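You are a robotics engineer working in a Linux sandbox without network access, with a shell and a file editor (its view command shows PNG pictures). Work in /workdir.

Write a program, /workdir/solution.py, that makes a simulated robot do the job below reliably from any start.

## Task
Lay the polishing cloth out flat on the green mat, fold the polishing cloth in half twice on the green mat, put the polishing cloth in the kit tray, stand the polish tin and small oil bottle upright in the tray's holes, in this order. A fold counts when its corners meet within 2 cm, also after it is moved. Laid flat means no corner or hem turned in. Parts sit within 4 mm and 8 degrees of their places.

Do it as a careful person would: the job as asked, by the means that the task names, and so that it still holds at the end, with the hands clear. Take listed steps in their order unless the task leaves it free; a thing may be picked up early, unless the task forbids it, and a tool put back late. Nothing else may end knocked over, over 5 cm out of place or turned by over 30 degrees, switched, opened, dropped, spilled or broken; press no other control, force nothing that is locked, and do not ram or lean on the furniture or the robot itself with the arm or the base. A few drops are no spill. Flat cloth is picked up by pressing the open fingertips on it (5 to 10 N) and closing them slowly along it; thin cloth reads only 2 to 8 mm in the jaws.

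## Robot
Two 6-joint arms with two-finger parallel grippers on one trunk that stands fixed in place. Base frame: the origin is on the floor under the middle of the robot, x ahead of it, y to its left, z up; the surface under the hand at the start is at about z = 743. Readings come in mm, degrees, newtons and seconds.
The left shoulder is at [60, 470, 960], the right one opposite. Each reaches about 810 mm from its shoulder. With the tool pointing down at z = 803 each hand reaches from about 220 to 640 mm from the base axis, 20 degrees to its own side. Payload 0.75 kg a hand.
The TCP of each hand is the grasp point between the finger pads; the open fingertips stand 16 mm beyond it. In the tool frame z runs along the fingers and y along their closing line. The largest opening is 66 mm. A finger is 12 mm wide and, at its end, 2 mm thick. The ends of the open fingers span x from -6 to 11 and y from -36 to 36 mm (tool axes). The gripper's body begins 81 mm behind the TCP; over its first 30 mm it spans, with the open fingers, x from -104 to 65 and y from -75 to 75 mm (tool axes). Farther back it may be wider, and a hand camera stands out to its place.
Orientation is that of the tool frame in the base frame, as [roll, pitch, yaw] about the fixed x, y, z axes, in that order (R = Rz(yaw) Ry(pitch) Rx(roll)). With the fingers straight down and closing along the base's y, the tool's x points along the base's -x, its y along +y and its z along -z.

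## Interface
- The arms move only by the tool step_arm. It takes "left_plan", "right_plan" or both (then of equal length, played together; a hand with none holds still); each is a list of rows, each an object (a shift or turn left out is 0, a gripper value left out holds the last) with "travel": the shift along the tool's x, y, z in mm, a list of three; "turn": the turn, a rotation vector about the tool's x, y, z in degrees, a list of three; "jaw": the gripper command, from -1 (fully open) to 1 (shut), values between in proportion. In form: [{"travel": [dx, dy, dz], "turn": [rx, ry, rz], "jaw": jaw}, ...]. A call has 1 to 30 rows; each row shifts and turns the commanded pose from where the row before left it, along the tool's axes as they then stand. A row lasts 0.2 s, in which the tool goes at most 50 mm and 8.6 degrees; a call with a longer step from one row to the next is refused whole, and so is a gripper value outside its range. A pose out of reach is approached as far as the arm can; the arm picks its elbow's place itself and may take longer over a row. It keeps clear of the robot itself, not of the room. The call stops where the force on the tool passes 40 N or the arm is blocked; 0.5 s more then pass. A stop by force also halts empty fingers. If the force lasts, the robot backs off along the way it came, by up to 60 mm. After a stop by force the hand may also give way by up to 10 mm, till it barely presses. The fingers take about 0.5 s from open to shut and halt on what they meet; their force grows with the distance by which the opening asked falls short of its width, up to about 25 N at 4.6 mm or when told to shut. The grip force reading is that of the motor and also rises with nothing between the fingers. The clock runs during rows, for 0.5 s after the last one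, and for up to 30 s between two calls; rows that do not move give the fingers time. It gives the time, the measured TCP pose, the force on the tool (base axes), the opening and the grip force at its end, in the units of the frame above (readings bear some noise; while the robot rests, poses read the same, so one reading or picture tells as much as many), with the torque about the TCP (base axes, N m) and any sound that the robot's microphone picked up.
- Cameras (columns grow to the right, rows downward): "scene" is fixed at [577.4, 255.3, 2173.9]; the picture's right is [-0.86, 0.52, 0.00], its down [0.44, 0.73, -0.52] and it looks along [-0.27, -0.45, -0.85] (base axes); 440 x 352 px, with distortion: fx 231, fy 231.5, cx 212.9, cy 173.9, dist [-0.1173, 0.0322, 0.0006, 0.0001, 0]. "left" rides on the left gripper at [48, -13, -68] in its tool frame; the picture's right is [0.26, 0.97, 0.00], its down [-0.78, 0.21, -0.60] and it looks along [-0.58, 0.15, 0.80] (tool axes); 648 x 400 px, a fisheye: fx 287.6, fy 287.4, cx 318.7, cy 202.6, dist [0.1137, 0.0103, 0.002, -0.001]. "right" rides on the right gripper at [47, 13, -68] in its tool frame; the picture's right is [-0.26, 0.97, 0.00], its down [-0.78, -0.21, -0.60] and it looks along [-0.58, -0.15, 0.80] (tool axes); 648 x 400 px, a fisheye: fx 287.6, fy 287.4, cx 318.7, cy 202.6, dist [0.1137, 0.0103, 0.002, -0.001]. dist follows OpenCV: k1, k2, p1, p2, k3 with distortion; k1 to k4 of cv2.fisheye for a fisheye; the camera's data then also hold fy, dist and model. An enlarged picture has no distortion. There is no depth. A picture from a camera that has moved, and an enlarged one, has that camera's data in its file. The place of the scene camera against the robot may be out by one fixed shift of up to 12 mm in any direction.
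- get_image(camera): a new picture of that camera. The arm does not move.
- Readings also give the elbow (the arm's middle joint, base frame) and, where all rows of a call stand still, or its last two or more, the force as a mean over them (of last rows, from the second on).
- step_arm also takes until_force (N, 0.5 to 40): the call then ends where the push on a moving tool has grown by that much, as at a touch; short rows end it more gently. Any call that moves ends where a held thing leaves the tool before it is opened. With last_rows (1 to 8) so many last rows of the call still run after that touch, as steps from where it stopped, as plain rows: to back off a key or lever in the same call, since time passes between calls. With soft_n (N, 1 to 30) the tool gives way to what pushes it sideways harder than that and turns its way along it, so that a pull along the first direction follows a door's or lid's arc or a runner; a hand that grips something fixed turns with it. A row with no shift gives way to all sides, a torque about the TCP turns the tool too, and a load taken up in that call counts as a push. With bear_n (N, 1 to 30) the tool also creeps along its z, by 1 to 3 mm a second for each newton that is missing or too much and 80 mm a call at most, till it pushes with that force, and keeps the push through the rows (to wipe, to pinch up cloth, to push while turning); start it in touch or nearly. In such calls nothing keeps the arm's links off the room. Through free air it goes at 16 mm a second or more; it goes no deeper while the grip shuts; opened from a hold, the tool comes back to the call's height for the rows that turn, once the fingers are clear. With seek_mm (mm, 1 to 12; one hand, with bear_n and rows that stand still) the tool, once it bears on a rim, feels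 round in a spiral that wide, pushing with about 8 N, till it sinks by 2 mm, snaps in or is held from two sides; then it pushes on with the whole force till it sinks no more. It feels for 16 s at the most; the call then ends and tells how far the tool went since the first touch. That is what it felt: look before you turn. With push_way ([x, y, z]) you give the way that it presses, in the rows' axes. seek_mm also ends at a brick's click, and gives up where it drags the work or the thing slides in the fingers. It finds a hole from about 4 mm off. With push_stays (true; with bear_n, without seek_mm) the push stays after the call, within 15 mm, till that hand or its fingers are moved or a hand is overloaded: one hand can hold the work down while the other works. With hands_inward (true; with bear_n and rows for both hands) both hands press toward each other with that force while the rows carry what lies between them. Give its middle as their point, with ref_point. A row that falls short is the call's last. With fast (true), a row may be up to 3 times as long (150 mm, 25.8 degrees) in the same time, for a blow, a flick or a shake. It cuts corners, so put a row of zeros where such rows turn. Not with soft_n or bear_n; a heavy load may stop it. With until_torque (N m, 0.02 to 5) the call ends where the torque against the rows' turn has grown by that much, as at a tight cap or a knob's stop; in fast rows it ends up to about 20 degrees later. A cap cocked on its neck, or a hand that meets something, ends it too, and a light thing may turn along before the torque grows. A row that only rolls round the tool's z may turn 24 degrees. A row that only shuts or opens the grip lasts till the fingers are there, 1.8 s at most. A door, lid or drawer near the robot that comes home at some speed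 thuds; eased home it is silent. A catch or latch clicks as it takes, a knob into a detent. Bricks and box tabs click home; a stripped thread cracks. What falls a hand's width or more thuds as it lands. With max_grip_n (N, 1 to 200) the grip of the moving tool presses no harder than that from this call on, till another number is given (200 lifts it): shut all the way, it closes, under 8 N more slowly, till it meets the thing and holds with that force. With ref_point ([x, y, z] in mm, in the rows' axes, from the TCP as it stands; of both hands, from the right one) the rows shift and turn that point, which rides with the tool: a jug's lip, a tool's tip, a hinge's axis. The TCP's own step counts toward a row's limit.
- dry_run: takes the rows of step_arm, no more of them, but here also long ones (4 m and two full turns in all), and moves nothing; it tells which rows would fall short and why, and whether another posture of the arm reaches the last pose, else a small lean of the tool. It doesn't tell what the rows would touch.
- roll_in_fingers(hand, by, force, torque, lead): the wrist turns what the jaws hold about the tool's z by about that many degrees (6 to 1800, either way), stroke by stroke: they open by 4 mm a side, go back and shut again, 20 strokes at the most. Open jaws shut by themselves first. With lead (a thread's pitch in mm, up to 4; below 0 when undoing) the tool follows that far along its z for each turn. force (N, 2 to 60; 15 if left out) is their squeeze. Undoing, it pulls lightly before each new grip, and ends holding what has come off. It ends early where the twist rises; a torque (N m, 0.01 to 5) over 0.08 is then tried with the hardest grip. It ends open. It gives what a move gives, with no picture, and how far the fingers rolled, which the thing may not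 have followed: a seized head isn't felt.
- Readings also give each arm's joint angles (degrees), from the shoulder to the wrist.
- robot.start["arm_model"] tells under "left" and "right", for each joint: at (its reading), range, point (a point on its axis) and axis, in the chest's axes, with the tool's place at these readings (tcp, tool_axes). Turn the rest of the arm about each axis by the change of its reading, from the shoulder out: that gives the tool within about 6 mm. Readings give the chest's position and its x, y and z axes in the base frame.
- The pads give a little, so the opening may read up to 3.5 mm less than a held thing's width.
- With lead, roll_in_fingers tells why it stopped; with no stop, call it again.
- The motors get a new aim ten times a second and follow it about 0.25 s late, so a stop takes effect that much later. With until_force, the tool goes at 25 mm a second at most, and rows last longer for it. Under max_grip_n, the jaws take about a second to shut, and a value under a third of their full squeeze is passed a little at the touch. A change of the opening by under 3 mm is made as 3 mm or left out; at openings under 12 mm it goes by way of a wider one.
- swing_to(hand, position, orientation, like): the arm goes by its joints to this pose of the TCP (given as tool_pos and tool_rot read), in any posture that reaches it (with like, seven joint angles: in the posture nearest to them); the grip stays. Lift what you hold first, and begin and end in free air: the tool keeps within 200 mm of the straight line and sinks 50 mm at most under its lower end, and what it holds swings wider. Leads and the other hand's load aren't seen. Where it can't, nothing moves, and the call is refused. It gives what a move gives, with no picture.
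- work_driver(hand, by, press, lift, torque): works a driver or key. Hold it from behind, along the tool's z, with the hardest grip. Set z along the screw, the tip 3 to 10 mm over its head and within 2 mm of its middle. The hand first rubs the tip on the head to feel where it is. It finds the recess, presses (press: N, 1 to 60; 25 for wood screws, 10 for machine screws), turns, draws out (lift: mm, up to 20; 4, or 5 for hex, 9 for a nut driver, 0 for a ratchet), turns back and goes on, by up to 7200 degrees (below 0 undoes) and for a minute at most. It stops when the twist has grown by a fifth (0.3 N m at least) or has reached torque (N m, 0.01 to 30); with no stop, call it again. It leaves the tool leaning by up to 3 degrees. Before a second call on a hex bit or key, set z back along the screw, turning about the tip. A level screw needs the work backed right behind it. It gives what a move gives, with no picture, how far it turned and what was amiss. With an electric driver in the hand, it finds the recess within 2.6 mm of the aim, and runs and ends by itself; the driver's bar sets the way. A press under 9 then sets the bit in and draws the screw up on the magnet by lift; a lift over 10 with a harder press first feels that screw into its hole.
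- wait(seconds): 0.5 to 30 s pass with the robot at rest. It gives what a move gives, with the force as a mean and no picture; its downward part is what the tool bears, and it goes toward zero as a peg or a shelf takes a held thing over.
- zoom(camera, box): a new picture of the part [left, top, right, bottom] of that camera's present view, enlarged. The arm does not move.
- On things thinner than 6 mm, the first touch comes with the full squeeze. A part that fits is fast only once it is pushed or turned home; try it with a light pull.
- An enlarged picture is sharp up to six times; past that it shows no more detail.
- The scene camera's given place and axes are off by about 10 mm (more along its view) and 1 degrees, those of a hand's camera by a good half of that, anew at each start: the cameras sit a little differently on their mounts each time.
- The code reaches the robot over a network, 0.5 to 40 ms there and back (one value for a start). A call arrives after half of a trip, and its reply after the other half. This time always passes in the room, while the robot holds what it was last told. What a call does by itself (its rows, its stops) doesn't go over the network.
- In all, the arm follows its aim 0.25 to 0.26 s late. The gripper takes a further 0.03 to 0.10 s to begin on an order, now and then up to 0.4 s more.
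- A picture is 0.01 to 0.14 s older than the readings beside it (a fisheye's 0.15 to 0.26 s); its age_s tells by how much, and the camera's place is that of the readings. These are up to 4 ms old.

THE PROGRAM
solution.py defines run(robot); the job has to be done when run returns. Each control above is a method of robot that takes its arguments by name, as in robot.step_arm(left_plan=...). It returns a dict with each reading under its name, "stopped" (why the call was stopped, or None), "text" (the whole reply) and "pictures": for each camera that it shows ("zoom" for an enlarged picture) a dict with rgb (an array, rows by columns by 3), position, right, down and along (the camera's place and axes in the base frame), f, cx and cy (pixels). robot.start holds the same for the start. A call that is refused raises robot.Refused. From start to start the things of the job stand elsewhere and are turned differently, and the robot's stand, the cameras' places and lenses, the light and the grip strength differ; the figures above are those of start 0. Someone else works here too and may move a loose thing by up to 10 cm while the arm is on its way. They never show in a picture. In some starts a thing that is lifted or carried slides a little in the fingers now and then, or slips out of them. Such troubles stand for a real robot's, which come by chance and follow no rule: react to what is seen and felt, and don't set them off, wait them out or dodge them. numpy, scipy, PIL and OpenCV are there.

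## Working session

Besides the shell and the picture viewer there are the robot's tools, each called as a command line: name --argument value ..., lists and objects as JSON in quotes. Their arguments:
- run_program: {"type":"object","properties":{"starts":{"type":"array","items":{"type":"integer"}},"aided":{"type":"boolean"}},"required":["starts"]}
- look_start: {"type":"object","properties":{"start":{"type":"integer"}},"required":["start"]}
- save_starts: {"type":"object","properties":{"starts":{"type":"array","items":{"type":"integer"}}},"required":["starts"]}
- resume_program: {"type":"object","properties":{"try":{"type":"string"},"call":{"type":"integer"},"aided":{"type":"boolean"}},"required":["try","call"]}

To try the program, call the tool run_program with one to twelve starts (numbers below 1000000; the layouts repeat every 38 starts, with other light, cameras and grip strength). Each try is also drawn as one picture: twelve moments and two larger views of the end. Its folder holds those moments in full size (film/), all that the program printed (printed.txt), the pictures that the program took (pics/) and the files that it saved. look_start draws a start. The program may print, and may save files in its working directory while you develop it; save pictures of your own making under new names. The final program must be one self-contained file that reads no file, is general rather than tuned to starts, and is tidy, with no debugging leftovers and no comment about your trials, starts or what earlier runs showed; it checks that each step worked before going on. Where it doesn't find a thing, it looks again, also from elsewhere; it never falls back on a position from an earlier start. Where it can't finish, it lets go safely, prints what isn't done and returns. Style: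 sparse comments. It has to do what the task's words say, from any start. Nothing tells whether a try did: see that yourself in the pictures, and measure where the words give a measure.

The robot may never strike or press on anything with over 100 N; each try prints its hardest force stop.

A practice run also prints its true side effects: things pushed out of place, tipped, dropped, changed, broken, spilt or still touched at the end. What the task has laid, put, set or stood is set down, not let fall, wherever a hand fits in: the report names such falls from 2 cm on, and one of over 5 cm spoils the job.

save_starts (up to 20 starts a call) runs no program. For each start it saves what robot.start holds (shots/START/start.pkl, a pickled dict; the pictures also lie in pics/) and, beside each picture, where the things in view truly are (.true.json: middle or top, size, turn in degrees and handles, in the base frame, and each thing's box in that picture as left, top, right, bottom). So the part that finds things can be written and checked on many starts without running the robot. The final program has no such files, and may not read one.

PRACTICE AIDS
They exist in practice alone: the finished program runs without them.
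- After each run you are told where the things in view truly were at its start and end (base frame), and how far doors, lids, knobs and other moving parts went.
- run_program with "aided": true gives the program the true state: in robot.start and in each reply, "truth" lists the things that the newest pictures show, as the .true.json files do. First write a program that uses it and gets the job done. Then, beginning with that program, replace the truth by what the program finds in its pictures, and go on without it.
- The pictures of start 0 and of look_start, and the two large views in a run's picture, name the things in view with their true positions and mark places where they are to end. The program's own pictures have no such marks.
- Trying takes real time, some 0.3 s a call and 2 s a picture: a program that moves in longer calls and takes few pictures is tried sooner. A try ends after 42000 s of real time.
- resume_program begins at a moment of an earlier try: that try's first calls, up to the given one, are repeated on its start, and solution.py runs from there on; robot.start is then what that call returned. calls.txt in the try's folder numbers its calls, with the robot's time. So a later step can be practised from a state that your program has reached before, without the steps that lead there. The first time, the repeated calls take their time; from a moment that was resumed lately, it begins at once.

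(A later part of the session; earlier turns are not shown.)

```bash
cd /workdir && cat src/a_geometry.py src/b_arm.py src/c_view.py
```

```text
"""Spread, fold and pack a polishing cloth, then stand the tin and the bottle in the tray.

Places are given in the mat's frame: origin in the middle of its top, x away from the
robot, y to the robot's left, z up, in mm. Hand poses are those of the fingertips.
"""
import collections
import contextlib
import copy
import itertools

import cv2
import numpy as np
from scipy import ndimage
from scipy.interpolate import BPoly
from scipy.optimize import least_squares
from scipy.spatial import cKDTree
from scipy.spatial.transform import Rotation

HANDS = ("left", "right")
SIDE = {"left": 1, "right": -1}
OTHER = {"left": "right", "right": "left"}
UP = np.array([0.0, 0.0, 1.0])

TIP = 16.0
FULL_GAP = 66.0
MAT_HEIGHT = 743.0
MAT_HALF = np.array([228.0, 238.0])
GRID_PITCH = 20.0
GRID_ORIGIN = np.array([10.0, 0.0])
CLOTH = 326.0


class Failure(Exception):
    """A step that could not be done."""


# ---------------------------------------------------------------- geometry

def unit(v):
    v = np.asarray(v, float)
    return v / (np.linalg.norm(v, axis=-1, keepdims=True) + 1e-12)


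def norm(v):
    return np.linalg.norm(v, axis=-1)


def perp(v):
    return np.stack([-v[..., 1], v[..., 0]], -1)


def heading(degrees):
    a = np.radians(degrees)
    return np.stack([np.cos(a), np.sin(a)], -1)


def bearing(v):
    return np.degrees(np.arctan2(v[..., 1], v[..., 0]))


def wrap(degrees):
    return (degrees + 180.0) % 360.0 - 180.0


def at(xy, z):
    return np.array([xy[0], xy[1], z], float)


def ring_of(centre, radius, z=0.0):
    return np.c_[centre[:2] + radius * heading(np.arange(0, 360, 30)), np.full(12, z)]


def box_of(centre, half):
    return np.array([at(centre[:2] + np.multiply(half, k), 0) for k in itertools.product((-1, 0, 1), repeat=2)])


def hull_of(points, margin):
    """Twelve points round the given ones, so far outside them."""
    ways = heading(np.arange(15, 360, 30))
    return np.c_[points[np.argmax(points[:, :2] @ ways.T, 0), :2] + margin * ways, np.zeros(12)]


def turn_about(axis, degrees):
    """Rotation matrices about a coordinate axis, for any shape of angles."""
    a = np.radians(degrees)
    i, j = (axis + 1) % 3, (axis + 2) % 3
    R = np.zeros(np.shape(a) + (3, 3))
    R[..., axis, axis] = 1
    R[..., i, i] = R[..., j, j] = np.cos(a)
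    R[..., j, i] = np.sin(a)
    R[..., i, j] = -np.sin(a)
    return R


def rot_y(degrees):
    return turn_about(1, degrees)


def rot_z(degrees):
    return turn_about(2, degrees)


def rot_vec(degrees):
    return Rotation.from_rotvec(degrees, degrees=True).as_matrix()


def vec_rot(R):
    return Rotation.from_matrix(R).as_rotvec(degrees=True)


def frame(p, R=np.eye(3)):
    T = np.zeros(np.shape(R)[:-2] + (4, 4))
    T[..., :3, :3], T[..., :3, 3], T[..., 3, 3] = R, p, 1
    return T


def shifted(T, by):
    return frame(T[..., :3, 3] + by, T[..., :3, :3])


def apply(T, points):
    return np.asarray(points, float) @ T[:3, :3].T + T[:3, 3]


def between(A, B, t):
    R = A[:3, :3] @ rot_vec(t * vec_rot(A[:3, :3].T @ B[:3, :3]))
    return frame(A[:3, 3] + t * (B[:3, 3] - A[:3, 3]), R)


def along(way, marks):
    """Poses at fractional indices into a list of poses."""
    return np.array([between(way[int(m)], way[int(m) + 1], m % 1) for m in marks - 1e-9])


def leg_lengths(ways, step, turn):
    """How many steps of this size and turn each leg of the hands' ways takes."""
    return np.max([[max(norm(B[:3, 3] - A[:3, 3]) / step, norm(vec_rot(A[:3, :3].T @ B[:3, :3])) / turn, 1e-3)
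                    for A, B in zip(way, way[1:])] for way in ways.values()], 0)


def hand_pose(p, yaw, tilt=0.0):
    """Fingertips at p, level with each other, pointing down and by tilt toward yaw."""
    return frame(p, rot_z(yaw) @ rot_y(180.0 - np.asarray(tilt, float)))


def climb(score, start, scales, steps):
    """Searches ever finer grids for the values that score best; returns them and their score."""
    grid = np.array(list(itertools.product(*[np.arange(-2, 3) * s if s else [0] for s in scales])))
    for step in steps:
        scores = score(start + step * grid, step)
        start = start + step * grid[np.argmax(scores - 1e-4 * norm(grid))]
    return start, scores.max()
# ---------------------------------------------------------------- arms

class Arm:
    """Kinematics of one arm, as read and as calibrated against the mat."""

    # joint offsets, camera mount shift and turn, sag of shoulder and elbow
    PRIOR = np.array([1.2, 1, 1, 3, 2, 3, 6, 6, 10, 0.5, 0.5, 0.5, 0.3, 0.3])
    # balls (x, y, z from the fingertips, radius) that cover the hand; the first two are the fingers
    BALLS = np.array([[0, 16, -24, 22], [0, -16, -24, 22], [0, 25, -68, 34], [0, -25, -68, 34],
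                      [0, 42, -116, 42], [0, -42, -116, 42], [0, 0, -166, 48], [0, 0, -216, 48],
                      [-76, 0, -108, 40], [40, 0, -98, 28]], float)
    RADII = np.r_[BALLS[:, 3], [55] * 4]
    # how far each joint stays off its command: degrees, degrees per burden, degrees per N m
    FRICTION = np.array([0.3, 0.0, 0.25, 0.15, 0.13, 0.33])
    DRAG = np.array([0.0, 0.55, 0.27, 0.0, 0.0, 0.0])
    SAG = np.array([0.0, 0.95, 0.6, 0.0, 0.0, 0.0])
    SOFTNESS = np.array([0.3, 0.28, 0.24, 0.6, 0.24, 0.0])

    def __init__(self, hand, start):
        model = start["arm_model"][hand]
        points = np.array(model["point"])
        upper = points[3] - points[1]
        self.hand = hand
        self.spin = np.sign(model["axis"][0][2])
        self.shoulder = points[1] + np.round(start["chest position"])
        self.links = norm(upper), norm(points[5] - points[3]), norm(model["tcp"] - points[5]) + TIP
        self.crook = np.degrees(np.arccos(upper[2] / norm(upper))) - model["at"][1]
        self.stops = np.delete(model["range"], 2, 0).T
        self.low = np.maximum(self.stops[0] + 4, [-120, -30, 32, -100, 14, -168])
        self.high = np.minimum(self.stops[1] - 2, [120, 70, 165, 100, 124, 168])
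        self.base = np.eye(4)
        self.errors = np.zeros(len(self.PRIOR))
        self.read(start)
        self.mount = np.linalg.inv(self.chain(self.joints)) @ camera_frame(start["pictures"][hand])
        self.command = self.joints - 0.7 * self.SAG * self.burden(self.joints)
        self.goal = self.joints.copy()
        self.lead = np.zeros(6)
        self.bias = np.zeros(6)

    def read(self, reply):
        key = self.hand + "_"
        if key + "tool_pos" not in reply:
            return
        R = Rotation.from_euler("xyz", reply[key + "tool_rot"], degrees=True).as_matrix()
        self.joints = self.unchain(frame(reply[key + "tool_pos"] + TIP * R[:, 2], R))
        self.force = np.array(reply.get(key + "mean force", reply[key + "wrist_force"]))
        self.posture = list(reply[key + "joint angles"])
        self.gap = reply[key + "finger_gap"]

    def chain(self, q):
        """Fingertip pose in the base frame for joint angles q."""
        q = np.moveaxis(q, -1, 0)
        swivel = rot_z(self.spin * q[0])
        upper = swivel @ rot_y(q[1] + self.crook)
        fore = swivel @ rot_y(q[1] + q[2])
        tool = fore @ rot_z(self.spin * q[3]) @ rot_y(q[4]) @ rot_z(self.spin * q[5])
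        tip = sum(R[..., 2] * length for R, length in zip((upper, fore, tool), self.links))
        return frame(self.shoulder + tip, tool)

    def tool(self, q):
        return self.chain(q) @ frame(-TIP * UP)

    def unchain(self, T):
        """Joint angles for fingertip poses in the base frame; out of reach the arm is straight."""
        a, b, c = self.links
        wrist = T[..., :3, 3] - c * T[..., :3, 2] - self.shoulder
        bend = np.arccos(np.clip((norm(wrist) ** 2 - a * a - b * b) / (2 * a * b), -1, 1))
        lean = np.arctan2(norm(wrist[..., :2]), wrist[..., 2])
        lean = lean - np.arctan2(b * np.sin(bend), a + b * np.cos(bend))
        swivel, lean, bend = bearing(wrist), np.degrees(lean), np.degrees(bend)
        M = np.swapaxes(rot_z(swivel) @ rot_y(lean + bend), -1, -2) @ T[..., :3, :3]
        pitch = np.degrees(np.arccos(np.clip(M[..., 2, 2], -1, 1)))
        roll = np.degrees(np.arctan2(M[..., 2, 1], -M[..., 2, 0]))
        return np.stack([self.spin * swivel, lean - self.crook, bend + self.crook,
                         self.spin * bearing(M[..., 2]), pitch, self.spin * roll], -1)

    def burden(self, q):
        """How heavily the arm's weight bears on each joint."""
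        load = np.zeros(q.shape)
        load[..., 2] = np.sin(np.radians(q[..., 1] + q[..., 2]))
        load[..., 1] = np.sin(np.radians(q[..., 1] + self.crook)) + 0.7 * load[..., 2]
        return load

    def offsets(self, q):
        return self.errors[:6] + np.r_[0, self.errors[12:], 0, 0, 0] * (self.burden(q) - [0, 1.4, 0.9, 0, 0, 0])

    def aim(self, q, press):
        """The command that takes the joints on to q, and there presses down with so many newtons."""
        self.lead = self.lead + np.minimum(np.abs(q - self.goal) / 0.4, 1) * (np.sign(q - self.goal) - self.lead)
        self.goal = q
        burden = self.burden(q)
        levers = np.degrees(self.chain(q) - self.chain(q + np.eye(6)))[:, 2, 3] / 1000
        friction = self.lead * (self.FRICTION + self.DRAG * np.abs(burden))
        command = q + self.bias + friction - self.SAG * burden + self.SOFTNESS * levers * press
        return np.clip(command, self.stops[0] + 0.4, self.stops[1] - 0.4)

    def place(self, q):
        """True fingertip pose in the mat's frame for the readings q."""
        return self.base @ self.chain(q + self.offsets(q))

    def solve(self, T):
        q = self.unchain(np.linalg.inv(self.base) @ T)
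        return q - self.offsets(q)

    def margin(self, T, roll=True):
        """Degrees by which poses keep off joint limits and singular postures."""
        q = self.solve(T)
        return np.minimum(q - self.low, self.high - q)[..., :5 + roll].min(-1)

    def within_limits(self, way):
        """The poses of a way that begins here, with each joint held back at its limit."""
        q = np.degrees(np.unwrap(np.radians(np.vstack([self.goal, self.solve(way)])), axis=0))
        return self.place(np.clip(q[1:], self.low - 1, self.high + 1))

    def balls(self, q):
        """Centres of the balls that cover hand and forearm."""
        T = self.place(q)
        hand = self.BALLS[:, :3] @ np.swapaxes(T[..., :3, :3], -1, -2) + T[..., None, :3, 3]
        forearm = (rot_z(self.spin * q[..., 0]) @ rot_y(q[..., 1] + q[..., 2]))[..., None, :, 2]
        return np.concatenate([hand, hand[..., 7:8, :] - forearm * np.arange(60, 250, 60)[:, None]], -2)

    @property
    def home(self):
        p = at(self.root + [290, -SIDE[self.hand] * 90], 250)
        return hand_pose(p, self.outward(p))

    @property
    def eye(self):
        return self.mount @ frame(self.errors[6:9], rot_vec(self.errors[9:12]))

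    @property
    def pose(self):
        return self.place(self.joints)

    @property
    def target(self):
        return self.place(self.goal)

    @property
    def root(self):
        return apply(self.base, self.shoulder)[:2]

    def outward(self, p):
        return bearing(np.asarray(p)[..., :2] - self.root)


class Calibration:
    """Fits the robot's stand, joint offsets and camera mounts to views of the mat."""

    STAND = np.array([-450.0, -30.0, -MAT_HEIGHT, 0.0])
    STAND_PRIOR = np.array([300.0, 300.0, 1.0, 1.0])
    FLOOR = np.diag(np.square([0.6] * 3 + [0.15] * 3))

    def __init__(self, arms):
        self.arms = arms
        self.shots = {hand: [] for hand in HANDS}
        self.state = np.zeros(4 + 2 * len(Arm.PRIOR))
        self.assign(self.state)

    def assign(self, state):
        stand = self.STAND + self.STAND_PRIOR * state[:4]
        for hand, errors in zip(HANDS, state[4:].reshape(2, -1)):
            self.arms[hand].base = frame(stand[:3], rot_z(stand[3]))
            self.arms[hand].errors = Arm.PRIOR * errors

    def add(self, hand, camera, covariance):
        weight = np.linalg.cholesky(np.linalg.inv(covariance + self.FLOOR)).T
        self.shots[hand].append((self.arms[hand].joints, camera, weight))

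    def fit(self):
        shots = {hand: [np.array(column) for column in zip(*rows)]
                 for hand, rows in self.shots.items() if rows}

        def residuals(state):
            self.assign(state)
            out = [state]
            for hand, (joints, cameras, weights) in shots.items():
                model = self.arms[hand].place(joints) @ self.arms[hand].eye
                turn = vec_rot(model[:, :3, :3] @ np.swapaxes(cameras[:, :3, :3], 1, 2))
                miss = np.einsum("nij,nj->ni", weights, np.c_[(model - cameras)[:, :3, 3], turn])
                out.append((miss / (1 + (norm(miss)[:, None] / 6) ** 2) ** 0.25).ravel())
            return np.concatenate(out)

        self.state = least_squares(residuals, self.state, method="lm", ftol=1e-3).x
        self.assign(self.state)
# ---------------------------------------------------------------- pictures

MAT_CHROMA = np.array([0.52, 0.29])


def camera_frame(picture):
    u, _, v = np.linalg.svd(np.array([picture[k] for k in ("right", "down", "along")], float).T)
    return frame(picture["position"], u @ v)


def disc(radius):
    size = 2 * int(round(radius)) + 1
    return cv2.getStructuringElement(cv2.MORPH_ELLIPSE, (size, size))


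def shrink(mask, radius):
    return cv2.erode(mask.astype(np.uint8), disc(radius)) > 0


def grow(mask, radius):
    return cv2.dilate(mask.astype(np.uint8), disc(radius)) > 0


def blur(image, sigma):
    return cv2.GaussianBlur(image.astype(np.float32), (0, 0), sigma)


class Lens:
    def __init__(self, picture):
        self.size = np.array(picture["rgb"].shape[1::-1])
        self.focal = np.array([picture["f"], picture.get("fy", picture["f"])])
        self.centre = np.array([picture["cx"], picture["cy"]]) - 0.5
        self.angles = np.linspace(0, 1.45, 3000)
        k = picture.get("dist", np.zeros(5))
        if picture.get("model") == "fisheye":
            self.radii = self.angles * np.polyval([*k[3::-1], 1], self.angles ** 2)
        else:
            r = np.tan(self.angles)
            self.radii = np.maximum.accumulate(r * np.polyval([k[4], k[1], k[0], 1], r * r))

    def pixels(self, points):
        angle = np.arctan2(norm(points[..., :2]), points[..., 2])
        radius = np.interp(angle, self.angles, self.radii)
        return unit(points[..., :2]) * radius[..., None] * self.focal + self.centre

    def rays(self, pixels):
        flat = (np.asarray(pixels, float) - self.centre) / self.focal
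        angle = np.interp(norm(flat), self.radii, self.angles)[..., None]
        return np.concatenate([unit(flat) * np.sin(angle), np.cos(angle)], -1)


class View:
    """A picture with its camera's pose and its colours as logs of green over red and blue."""

    def __init__(self, picture, pose, cast=None):
        self.rgb = np.asarray(picture["rgb"])
        self.lens = Lens(picture)
        self.pose = pose
        logs = np.log(blur(self.rgb, 0.9) + 3)
        self.light = logs[..., 1]
        chroma = self.light[..., None] - logs[..., ::2]
        sample = chroma[::3, ::3][self.light[::3, ::3] > 3.6] - MAT_CHROMA
        if cast is None:
            green = sample[(np.abs(sample.sum(1)) < 0.24) & (np.abs(sample[:, 0] - sample[:, 1]) < 0.8)]
            cast = np.median(green, 0) if len(green) > 300 else np.zeros(2)
        self.cast = cast
        for radius in (0.12, 0.08):
            near = sample[norm(sample - self.cast) < radius]
            if len(near) > 1000:
                self.cast = np.median(near, 0)
        chroma = chroma - self.cast.astype(np.float32)
        self.over_red, self.over_blue = chroma[..., 0], chroma[..., 1]
        self.mat = (norm(chroma - MAT_CHROMA) < 0.17) & (self.light > 3.3)

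    def project(self, points):
        return self.lens.pixels(apply(np.linalg.inv(self.pose), points))

    def sample(self, layer, points):
        index = np.moveaxis(self.project(points)[..., ::-1], -1, 0)
        return ndimage.map_coordinates(layer, index, order=1, mode="nearest")

    def ground(self, pixels, z=0.0):
        """Where the pixels' rays meet the level z."""
        d = self.lens.rays(pixels) @ self.pose[:3, :3].T
        return self.pose[:3, 3] + d * ((z - self.pose[2, 3]) / np.minimum(d[..., 2], -1e-3))[..., None]


def grid_points(view):
    """Points on the mat's printed lines: pixels, normals and weights."""
    grey = blur(np.log(view.rgb.sum(2, dtype=np.float32) + 10), 1.5)
    gy, gx = np.gradient(grey)
    gxy, gxx = np.gradient(gx)
    gyy = np.gradient(gy, axis=0)
    spread = np.hypot(gxx - gyy, 2 * gxy)
    curve = (spread - gxx - gyy) / 2
    strength = np.minimum(curve, spread)
    normal = heading(np.degrees(np.arctan2(-2 * gxy, gyy - gxx)) / 2)
    offset = (gx * normal[..., 0] + gy * normal[..., 1]) / np.maximum(curve, 1e-6)
    keep = shrink(grow(view.mat, 1), 5) & (np.abs(offset) < 0.6) & (strength > 0)
    keep[:3] = keep[-3:] = keep[:, :3] = keep[:, -3:] = False
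    if keep.sum() < 300:
        return None
    keep &= strength > np.percentile(strength[keep], 55)
    pixels = np.argwhere(keep)[:, ::-1] + normal[keep] * offset[keep][:, None]
    return pixels, normal[keep], np.minimum(strength[keep] / np.percentile(strength[keep], 70), 1) ** 2


def fit_grid(view, shift_sigma, turn_sigma):
    """Camera pose and covariance that put the printed lines on the grid, up to whole cells."""
    found = grid_points(view)
    if found is None:
        return None
    pixels, normals, weights = found
    points = view.ground(pixels)
    along = np.abs(unit(view.ground(pixels + perp(normals)) - points))
    across = np.eye(3)[(along[:, 0] > along[:, 1]).astype(int)]
    scale = np.abs(((view.ground(pixels + normals) - points) * across).sum(1))
    keep = ((along * across).sum(1) < 0.35) & (scale < 3)
    if keep.sum() < 250:
        return None
    pixels, weights, across, scale, points = (a[keep] for a in (pixels, weights, across, scale, points))
    rays = view.lens.rays(pixels)

    def off_line(p):
        d = ((p[:, :2] - GRID_ORIGIN) * across[:, :2]).sum(1)
        return (d + GRID_PITCH / 2) % GRID_PITCH - GRID_PITCH / 2

    seeds = points[::max(1, len(points) // 150), :2]
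    distances = norm(seeds[:, None] - points[None, :, :2])
    window = np.exp(-0.5 * (distances / 28) ** 2) * weights
    phases = window @ (np.exp(2j * np.pi * off_line(points) / GRID_PITCH)[:, None] * across[:, :2])
    best = np.argmax(np.abs(phases).min(1) / np.sqrt(window.sum(1) + 10))
    pose = shifted(view.pose, at(-np.angle(phases[best]) / (2 * np.pi) * GRID_PITCH, 0))
    prior = np.diag([shift_sigma ** -2.0] * 3 + [turn_sigma ** -2.0] * 3)
    total = np.zeros(6)
    for radius, cut in zip((35, 35, 50, 50, 70, 70, 100, 100, 140, 190, 250, 350, 700, 700, 700),
                           (5, 4, 4, 3, 3, 3, 3, 2, 2, 2, 2, 2, 1, 0.5, 0.5)):
        d = rays @ pose[:3, :3].T
        reach = d * (-pose[2, 3] / np.minimum(d[:, 2:], -1e-3))
        miss = off_line(pose[:3, 3] + reach)
        slope = across - UP * ((reach * across).sum(1) / reach[:, 2])[:, None]
        J = np.c_[slope, np.radians(np.cross(reach, slope))]
        w = np.clip(1 - (miss / (cut + 1.2 * scale)) ** 2, 0, 1) ** 2
        w *= 0.3 * weights * (distances[best] < radius) / (scale ** 2 + 0.1)
        information = J.T @ (J * w[:, None]) + prior
        step = -np.linalg.solve(information, J.T @ (w * miss) + prior @ total)
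        total += step
        pose = frame(pose[:3, 3] + step[:3], rot_vec(step[3:]) @ pose[:3, :3])
    agree = (weights * np.cos(2 * np.pi * miss / GRID_PITCH)) @ across[:, :2]
    if (agree / (weights @ across[:, :2] + 10)).min() < 0.5:
        return None
    return pose, np.linalg.inv(information)


def fit_cells(view, pose, span):
    """Whole-cell shifts of the camera that fit the mat's edges about equally well."""
    v, u = np.mgrid[2:view.rgb.shape[0]:3, 2:view.rgb.shape[1]:3]
    d = view.lens.rays(np.stack([u, v], -1)) @ pose[:3, :3].T
    points = pose[:2, 3] - d[..., :2] * pose[2, 3] / np.minimum(d[..., 2:], -1e-3)
    near = np.abs(points).max(-1) < 400 + span
    bench = (view.over_blue < -0.02) & (view.over_red > 0.08) & (view.light > 4)
    on, off = (points[shrink(mask, 2)[v, u] & near] for mask in (view.mat, bench))
    shifts = GRID_PITCH * np.arange(-(span // GRID_PITCH), span // GRID_PITCH + 1)

    def inside(p, slack):
        x, y = (np.abs(p[:, a] + shifts[:, None]) < MAT_HALF[a] + slack for a in (0, 1))
        return x.astype(np.float32) @ y.astype(np.float32).T

    wrong = len(on) - inside(on, 3) + inside(off, -3)
    if wrong.min() > 0.03 * len(on):
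        return np.zeros((0, 2))
    return shifts[np.argwhere(wrong < wrong.min() + 8)]
```

```bash
cd /workdir && cat src/d_rig.py
```

```text
# ---------------------------------------------------------------- moving and looking

class Rig:
    """Both arms and their cameras."""

    # the upper front edge of the robot's plate, and the upper front left corner of its trunk
    PLATE_EDGE = np.array([186.0, 0.0, 838.0])
    TRUNK_CORNER = np.array([108.0, 100.0, 1500.0])
    LEANS = np.moveaxis(np.mgrid[-90:91:6.0, -90:91:6.0], 0, -1)

    def __init__(self, robot):
        self.robot = robot
        self.arms = {hand: Arm(hand, robot.start) for hand in HANDS}
        self.lenses = {hand: Lens(robot.start["pictures"][hand]) for hand in HANDS}
        self.calibration = Calibration(self.arms)
        self.casts = {}
        self.things = {}
        self.at_rest = True

    @property
    def front(self):
        """The spot before the robot where both hands work best."""
        return (self.arms["left"].root + self.arms["right"].root) / 2 + [370, 0]

    def nearer(self, point):
        return min(HANDS, key=lambda hand: norm(self.arms[hand].root - point[:2]))

    @contextlib.contextmanager
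    def touching(self, name):
        """Lets the hands come close to this thing for a while."""
        thing = self.things.pop(name)
        try:
            yield
        finally:
            self.things[name] = thing

    def send(self, joints, gaps=None, **options):
        """Plays rows of joint commands; tells why the robot stopped short of their end, if it did."""
        paths = {hand: np.vstack([self.arms[hand].command, rows]) for hand, rows in joints.items()}
        parts = np.ceil(leg_lengths({hand: self.arms[hand].tool(path) for hand, path in paths.items()}, 48, 8.2))
        marks = np.concatenate([[0], *(row + np.arange(1, count + 1) / count for row, count in enumerate(parts))])
        plans = {}
        for hand, path in paths.items():
            tools = self.arms[hand].tool(np.transpose([np.interp(marks, np.arange(len(path)), q) for q in path.T]))
            plans[hand] = [{"travel": step[:3, 3].round(6).tolist(), "turn": vec_rot(step[:3, :3]).round(6).tolist()}
                           for step in np.linalg.inv(tools[:-1]) @ tools[1:]]
            if gaps and hand in gaps:
                openings = np.atleast_1d(gaps[hand])
                for row, gap in zip(plans[hand], np.interp(marks[1:] - 1, np.arange(len(openings)), openings)):
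                    row["jaw"] = float(1 - 2 * gap / FULL_GAP)
            self.arms[hand].command = path[-1]
        for first in range(0, len(marks) - 1, 30):
            reply = self.read(self.robot.step_arm(
                **{hand + "_plan": plan[first:first + 30] for hand, plan in plans.items()}, **options))
            if reply["stopped"] or "out of reach" in reply["text"]:
                self.anchor(joints)
                return reply["stopped"] or "out of reach"
        return ""

    def read(self, reply, at_rest=False):
        self.at_rest = at_rest
        for arm in self.arms.values():
            arm.read(reply)
        return reply

    def pause(self, seconds):
        self.read(self.robot.wait(seconds=seconds), at_rest=True)

    def anchor(self, hands):
        """Holds the hands where they are, by a command that does not build on the ones before."""
        for hand in hands:
            arm = self.arms[hand]
            arm.goal, arm.lead = arm.joints.copy(), np.zeros(6)
            arm.command = arm.aim(arm.goal, 0)
            tool = arm.tool(arm.command)
            angles = Rotation.from_matrix(tool[:3, :3]).as_euler("xyz", degrees=True)
            try:
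                self.read(self.robot.swing_to(hand=hand, position=tool[:3, 3].tolist(),
                                              orientation=angles.tolist(), like=arm.posture))
            except self.robot.Refused:
                arm.command = arm.joints.copy()

    def follow(self, joints, gaps=None, press=0.0):
        """Follows joint paths; gaps and press may change from row to row."""
        return self.send({hand: [self.arms[hand].aim(*row) for row in zip(path, np.broadcast_to(press, len(path)))]
                          for hand, path in joints.items()}, gaps)

    def jaws(self, hands, gaps, press=0.0):
        """Takes the jaws through these gaps, with the hands standing still."""
        return self.follow({hand: [self.arms[hand].goal] * len(gaps) for hand in hands}, dict.fromkeys(hands, gaps), press)

    def room(self, hand, joints):
        """Clearance of an arm from the bench, the robot's own plate and the things about."""
        arm = self.arms[hand]
        balls = arm.balls(joints)
        plate = apply(arm.base, self.PLATE_EDGE)
        gaps = [balls[..., 2:, 2] - arm.RADII[2:], norm(np.maximum((balls - plate)[..., ::2], 0)) - arm.RADII]
        trunk = (arm.base[:2, 3], self.TRUNK_CORNER[:2], self.TRUNK_CORNER[2] + arm.base[2, 3])
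        for centre, half, top in (trunk, *self.things.values()):
            outside = np.concatenate([np.abs(balls[..., :2] - centre) - half, balls[..., 2:] - top], -1)
            gaps.append(norm(np.maximum(outside, 0)) - arm.RADII)
        return np.concatenate(gaps, -1).min(-1)

    def apart(self, joints):
        """Clearance between the arms; one that is not named stands still."""
        left, right = (arm.balls(joints.get(hand, arm.goal)) for hand, arm in self.arms.items())
        gaps = norm(left[..., :, None, :] - right[..., None, :, :]) - Arm.RADII - Arm.RADII[:, None]
        return gaps.min((-1, -2))

    def feasible(self, poses, slack=0.0):
        """Which of the hands' poses are within reach and clear of everything."""
        joints = {hand: self.arms[hand].solve(T) for hand, T in poses.items()}
        ok = self.apart(joints) > 10 - 5 * slack
        for hand, T in poses.items():
            ok = ok & (self.arms[hand].margin(T) > -slack) & (self.room(hand, joints[hand]) > 6 - 3 * slack)
        return ok

    def clear_above(self, hand, poses):
        """Which poses the hand can go straight down to, with the other one at rest."""
        away = {OTHER[hand]: self.arms[OTHER[hand]].home}
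        return np.all([self.feasible({hand: shifted(poses, z * UP), **away}) for z in (-2, 65)], 0)

    def move(self, ways, speed=150.0, gaps=None, rest=0, ease=False, close=False):
        """Moves the hands together along straight lines through their lists of poses.

        A close move is a short one that is meant to come near things."""
        ways = {hand: [self.arms[hand].target, *np.reshape(way, (-1, 4, 4))] for hand, way in ways.items()}
        times = np.r_[0, np.cumsum(leg_lengths(ways, 0.2 * speed, 6))]
        count = int(np.ceil(times[-1])) + 3 * ease
        pace = np.minimum(np.minimum(np.arange(count), np.arange(count)[::-1]) + 1, 4 if ease else 1)
        ticks = np.r_[np.cumsum(pace) / pace.sum(), np.ones(rest)] * times[-1]
        poses = {hand: along(way, np.interp(ticks, times, np.arange(len(times)))) for hand, way in ways.items()}
        if not close and not self.feasible({hand: T[min(2, count - 1):] for hand, T in poses.items()}, slack=3).all():
            raise Failure("a move was out of reach or in the way of something")
        return self.follow({hand: self.arms[hand].solve(T) for hand, T in poses.items()}, gaps)

    def settle(self, hand, pose, tolerance):
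        """Comes down to a pose aslant, so that the joints' friction repeats, till the hand is there."""
        arm = self.arms[hand]
        for _ in range(4):
            self.move({hand: [shifted(pose, at(6 * heading(arm.outward(pose[:3, 3]) + 90), 14)), pose]}, 45, close=True)
            self.trim([hand])
            if norm((arm.pose - pose)[:2, 3]) < tolerance:
                return

    def seek(self, hand):
        """Lets the robot feel for a hole with what the hand holds."""
        self.send({hand: [self.arms[hand].command] * 3}, bear_n=6, seek_mm=5)
        self.anchor([hand])

    def strains(self, hand, ideal, partner=None):
        """Costs of a grid of leans from an ideal pose, and the grid's two axes.

        With the other hand's fingertips at partner, leaning about the line to it is cheap."""
        arm, point = self.arms[hand], ideal[:3, 3]
        line = heading(arm.outward(point)) if partner is None else (partner - point)[:2]
        axes = unit([at(line, 0), at(perp(line), 0)])
        poses = frame(point, rot_vec(self.LEANS.reshape(-1, 2) @ axes) @ ideal[:3, :3])
        joints = arm.solve(poses)
        if partner is None:
            spare = self.apart({hand: joints}) - 20
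        else:
            spare = norm(line) / 2 - 7 - ((arm.balls(joints) - point) @ axes[0] + arm.RADII)[:, :len(arm.BALLS)].max(1)
        short = np.maximum([4 - arm.margin(poses, roll=False), 6 - self.room(hand, joints) / 2, -spare / 2], 0).sum(0)
        costs = norm(self.LEANS / [70, 70 if partner is None else 40]) ** 2
        return costs + 0.3 * short.reshape(costs.shape) ** 2, axes

    def leaning(self, hand, ideals, partners):
        """Poses near the ideal ones that lean smoothly, and no more than reach and room need."""
        costs, axes = zip(*(self.strains(hand, T, partner) for T, partner in zip(ideals, partners)))
        size = len(self.LEANS)
        totals = [(norm(self.LEANS) / 16) ** 2 + costs[0]]
        steps = -(norm(self.LEANS[size // 2 - 2:size // 2 + 3, size // 2 - 2:size // 2 + 3]) / 16) ** 2
        for cost in costs[1:]:
            totals.append(ndimage.grey_erosion(totals[-1], structure=steps, mode="nearest") + cost)
        leans = []
        for total in totals[::-1]:
            step = (norm(self.LEANS - leans[-1]) / 16) ** 2 if leans else 0
            leans.append(self.LEANS.reshape(-1, 2)[np.argmin(total + step)])
        leans = ndimage.gaussian_filter1d(leans[::-1], 0.7, axis=0, mode="nearest")
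        poses = frame(ideals[:, :3, 3], rot_vec(np.einsum("ni,nij->nj", leans, axes)) @ ideals[:, :3, :3])
        return self.arms[hand].within_limits(poses)

    def steer(self, ways):
        """Close-set poses along lists of ideal poses, leant to stay within reach."""
        ways = {hand: [self.arms[hand].target, *np.reshape(way, (-1, 4, 4))] for hand, way in ways.items()}
        counts = np.ceil(leg_lengths(ways, 22, 8))
        marks = np.concatenate([leg + np.arange(1, count + 1) / count for leg, count in enumerate(counts)])
        ideals = {hand: along(way, marks) for hand, way in ways.items()}
        return {hand: self.leaning(hand, T, ideals[OTHER[hand]][:, :3, 3] if len(ways) == 2 else [None] * len(T))
                for hand, T in ideals.items()}

    def route(self, stages):
        """Joint paths through these stages, or None if they come too near something."""
        here = {hand: arm.goal for hand, arm in self.arms.items()}
        legs = []
        for stage in stages:
            count = 1
            for hand, end in stage.items():
                tools = self.arms[hand].chain(np.linspace(here[hand], end, 21))
                steps = np.linalg.inv(tools[:-1]) @ tools[1:]
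                count = max(count, norm(steps[:, :3, 3]).max() / 1.9, norm(vec_rot(steps[:, :3, :3])).max() / 0.31)
            ticks = np.cumsum(np.r_[0, np.ones(int(count + 0.4)), 0.5, 0.15])[:, None]
            legs.append({hand: q + (stage.get(hand, q) - q) * ticks / ticks[-1] for hand, q in here.items()})
            here.update(stage)
        moving = {hand for stage in stages for hand in stage}
        joints = {hand: np.vstack([legs[0][hand][:1], *(leg[hand][1:] for leg in legs)]) for hand in moving}
        checks = [(self.apart(joints), 25)]
        for hand, path in joints.items():
            checks += [(self.room(hand, path), 25), (self.arms[hand].place(path)[:, 2, 3], 100)]
        if any(gaps.min() < min(wanted, gaps[0] - 5, gaps[-1] - 5) for gaps, wanted in checks):
            return None
        return {hand: path[1:] for hand, path in joints.items()}

    def swing(self, poses, gaps=None, spare=1):
        """Moves the hands through free air by their joints, by a detour if need be."""
        ends = {hand: self.arms[hand].solve(pose) for hand, pose in poses.items()}
        homes = {hand: self.arms[hand].solve(self.arms[hand].home) for hand in poses}
        singly = [{hand: end} for hand, end in ends.items()]
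        plans = [[ends], singly, singly[::-1]]
        for share in (0.15, 0.3, 0.6, 1.0):
            plans.append([{hand: share * homes[hand] + (1 - share) * (self.arms[hand].goal + end) / 2
                           for hand, end in ends.items()}, ends])
        for order in itertools.permutations(poses):
            backs = [{hand: np.r_[self.arms[hand].goal[0], homes[hand][1:5], self.arms[hand].goal[5]]} for hand in order]
            fronts = {hand: np.r_[end[0], homes[hand][1:5], end[5]] for hand, end in ends.items()}
            plans.append([*backs, fronts, *singly])
        for detours in np.random.default_rng(0).normal([0, -15, 10, 0, 0, 0], [12, 10, 20, 10, 10, 30], (80, 2, 6)):
            plans.append([{hand: np.clip(end + detour, self.arms[hand].low, self.arms[hand].high)
                           for (hand, end), detour in zip(ends.items(), detours)}, ends])
        for stages in plans:
            joints = self.route(stages)
            if joints:
                if not self.follow(joints, gaps):
                    return self.trim(joints, 0.5)
                if spare:
                    return self.swing(poses, gaps, spare - 1)
                raise Failure("an arm was stopped on its way")
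        raise Failure("no clear way for the arms")

    def withdraw(self, hands=HANDS):
        """Raises the hands and takes them to their places of rest."""
        low = {hand: self.arms[hand] for hand in hands if self.arms[hand].target[2, 3] < 60}
        if low:
            self.move(self.steer({hand: shifted(arm.target, UP * (70 - arm.target[2, 3])) for hand, arm in low.items()}), close=True)
        away = {hand: self.arms[hand].home for hand in hands if not np.allclose(self.arms[hand].target, self.arms[hand].home, atol=1)}
        if away:
            self.swing(away)

    def trim(self, hands, share=1.0):
        """After a move in free air, makes up for what the hands fell short by."""
        for hand in hands:
            arm = self.arms[hand]
            arm.bias = np.clip(arm.bias + share * (arm.goal - arm.joints), -1.5, 1.5)

    def look(self, hand, learn=True):
        """A picture from a hand; where the mat is in it, the calibration learns from it."""
        arm = self.arms[hand]
        if not self.at_rest:
            self.pause(0.5)
        picture = self.robot.get_image(camera=hand)["pictures"][hand]
        view = View(picture, arm.pose @ arm.eye, self.casts.get(hand))
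        known = len(self.calibration.shots[hand])
        found = learn and fit_grid(view, *((15, 5) if known < 4 else (4, 1)))
        if not found:
            return view
        pose, covariance = found
        self.casts[hand] = view.cast
        shifts = fit_cells(view, pose, 300 if known < 1 else 60)
        strays = norm(shifts + pose[:2, 3] - view.pose[:2, 3])
        if len(shifts) == 1 and known < 4 or len(shifts) and known >= 3 and strays.min() < 7:
            view.pose = shifted(pose, at(shifts[np.argmin(strays)], 0))
            self.calibration.add(hand, view.pose, covariance)
            self.calibration.fit()
        return view

    def zoom(self, hand, view, points):
        """An enlarged picture of the part of a view, just taken, that holds these points."""
        pixels = view.project(points)
        low, high = np.maximum(pixels.min(0), 0), np.minimum(pixels.max(0), view.lens.size)
        if (high - low).min() < 10:
            return view
        picture = self.robot.zoom(camera=hand, box=[int(x) for x in (*low, *high)])["pictures"]["zoom"]
        return View(picture, view.pose, view.cast)

    def viewpoint(self, hand, point, distance, yaw, slant, row=85):
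        """Hand pose that shows the point in this picture row, looking along yaw at this slant."""
        arm, lens = self.arms[hand], self.lenses[hand]
        ray = arm.eye[:3, :3] @ lens.rays([lens.centre[0], row])
        right = unit(arm.eye[:3, 0] - ray * (ray @ arm.eye[:3, 0]))
        sight = hand_pose(point, yaw, slant)[..., :3, :3]
        R = sight @ np.array([np.cross(right, ray), right, ray])
        return frame(point - distance * sight[..., 2] - R @ arm.eye[:3, 3], R)

    def hidden(self, hand, poses, points, joints):
        """For each pose, the share of the points that its camera misses, with the other arm at joints."""
        arm, other, lens = self.arms[hand], self.arms[OTHER[hand]], self.lenses[hand]
        points = np.vstack([points, 0.4 * (points + np.roll(points, 1, 0)) + 0.2 * points.mean(0)])
        eyes = (poses @ arm.eye)[:, None, :3, 3]
        sights = unit(points - eyes)
        rays = sights @ poses[:, :3, :3]
        outside = (np.abs(lens.pixels(rays @ arm.eye[:3, :3]) - lens.size / 2) > lens.size / 2 - 6).any(-1)
        jaws = arm.eye[:3, 3] + rays * ((np.sign(rays[..., 1:2]) * 32 - arm.eye[1, 3]) / rays[..., 1:2])
        fingers = (jaws[..., 2] < 3) & (np.abs(jaws[..., 0]) < 12 - 0.25 * jaws[..., 2])
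        plate = apply(arm.base, self.PLATE_EDGE) - eyes
        ledge = sights[..., 0] * plate[..., 2] / sights[..., 2] < plate[..., 0]
        limbs = (norm(np.cross(other.balls(joints) - eyes[:, :, None], sights[:, :, None])) < other.RADII).any(-1)
        return (outside | fingers | ledge | limbs).mean(1)

    def lookout(self, hand, points, turn=0.0, partner=None):
        """A near and steep pose from which the hand sees the points, with the other hand at partner."""
        arm, other = self.arms[hand], self.arms[OTHER[hand]]
        centre = (points.min(0) + points.max(0)) / 2
        turns, slants, distances = (a.ravel() for a in np.mgrid[-45:46:15, 16:65:6, 220:561:40])
        poses = np.vstack([self.viewpoint(hand, centre, distances[:, None], arm.outward(centre) + turn + turns, slants, row)
                           for row in (90, 115, 140)])
        cost = np.tile(slants + 0.3 * np.abs(turns) + distances / 10, 3)
        partner = other.target if partner is None else partner
        joints = {hand: arm.solve(poses), other.hand: other.solve(partner)}
        ok = (arm.margin(poses) > 1) & (self.room(hand, joints[hand]) > 25) & (self.apart(joints) > 35)
        if not ok.any():
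            return None
        return poses[ok][np.argmin(cost[ok] + 250 * self.hidden(hand, poses[ok], points, joints[other.hand]))]

    def inspect(self, hand, points, turn=0.0):
        """Takes a hand to where it sees the points; returns an enlarged view of them, or None."""
        pose = self.lookout(hand, points, turn)
        if pose is None:
            return None
        self.swing({hand: pose}, {hand: FULL_GAP})
        return self.zoom(hand, self.look(hand), np.vstack([ring_of(p, 20, z) for p in points for z in (0, 60)]))

    def calibrate(self):
        """Looks at the mat from a spread of postures."""
        # x and y of the point looked at, distance, turn from the arm's direction, slant
        stations = [(0, 60, 450, 0, 22), (-40, 120, 380, 50, 15), (40, 130, 380, -45, 20),
                    (-120, 170, 260, 85, 15), (60, 180, 260, 0, 35), (-130, 170, 240, -70, 15),
                    (-140, 170, 230, 0, -12), (-60, 100, 420, 20, 10), (0, 150, 330, -20, 30),
                    (-100, 150, 300, 40, 25), (-80, 140, 300, -50, 5)]
        for x, y, distance, turn, slant in stations:
            poses = {}
            for hand, arm in self.arms.items():
                point = np.array([x, SIDE[hand] * y, 0.0])
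                options = self.viewpoint(hand, point, distance, arm.outward(point) + SIDE[hand] * turn,
                                         slant + np.arange(0, 30, 5))
                options = options[(arm.margin(options) > 0) & (self.room(hand, arm.solve(options)) > 15)]
                if len(options) and len(self.calibration.shots[hand]) < 7:
                    poses[hand] = options[0]
            if len(poses) == 2 and not self.feasible(poses):
                hand = min(HANDS, key=lambda h: -len(self.calibration.shots[h]))
                poses[hand] = self.arms[hand].home
            if poses and self.feasible(poses):
                self.swing(poses, dict.fromkeys(poses, FULL_GAP))
                for hand in poses:
                    self.look(hand)
        if min(len(shots) for shots in self.calibration.shots.values()) < 4:
            raise Failure("the green mat was not found")
```

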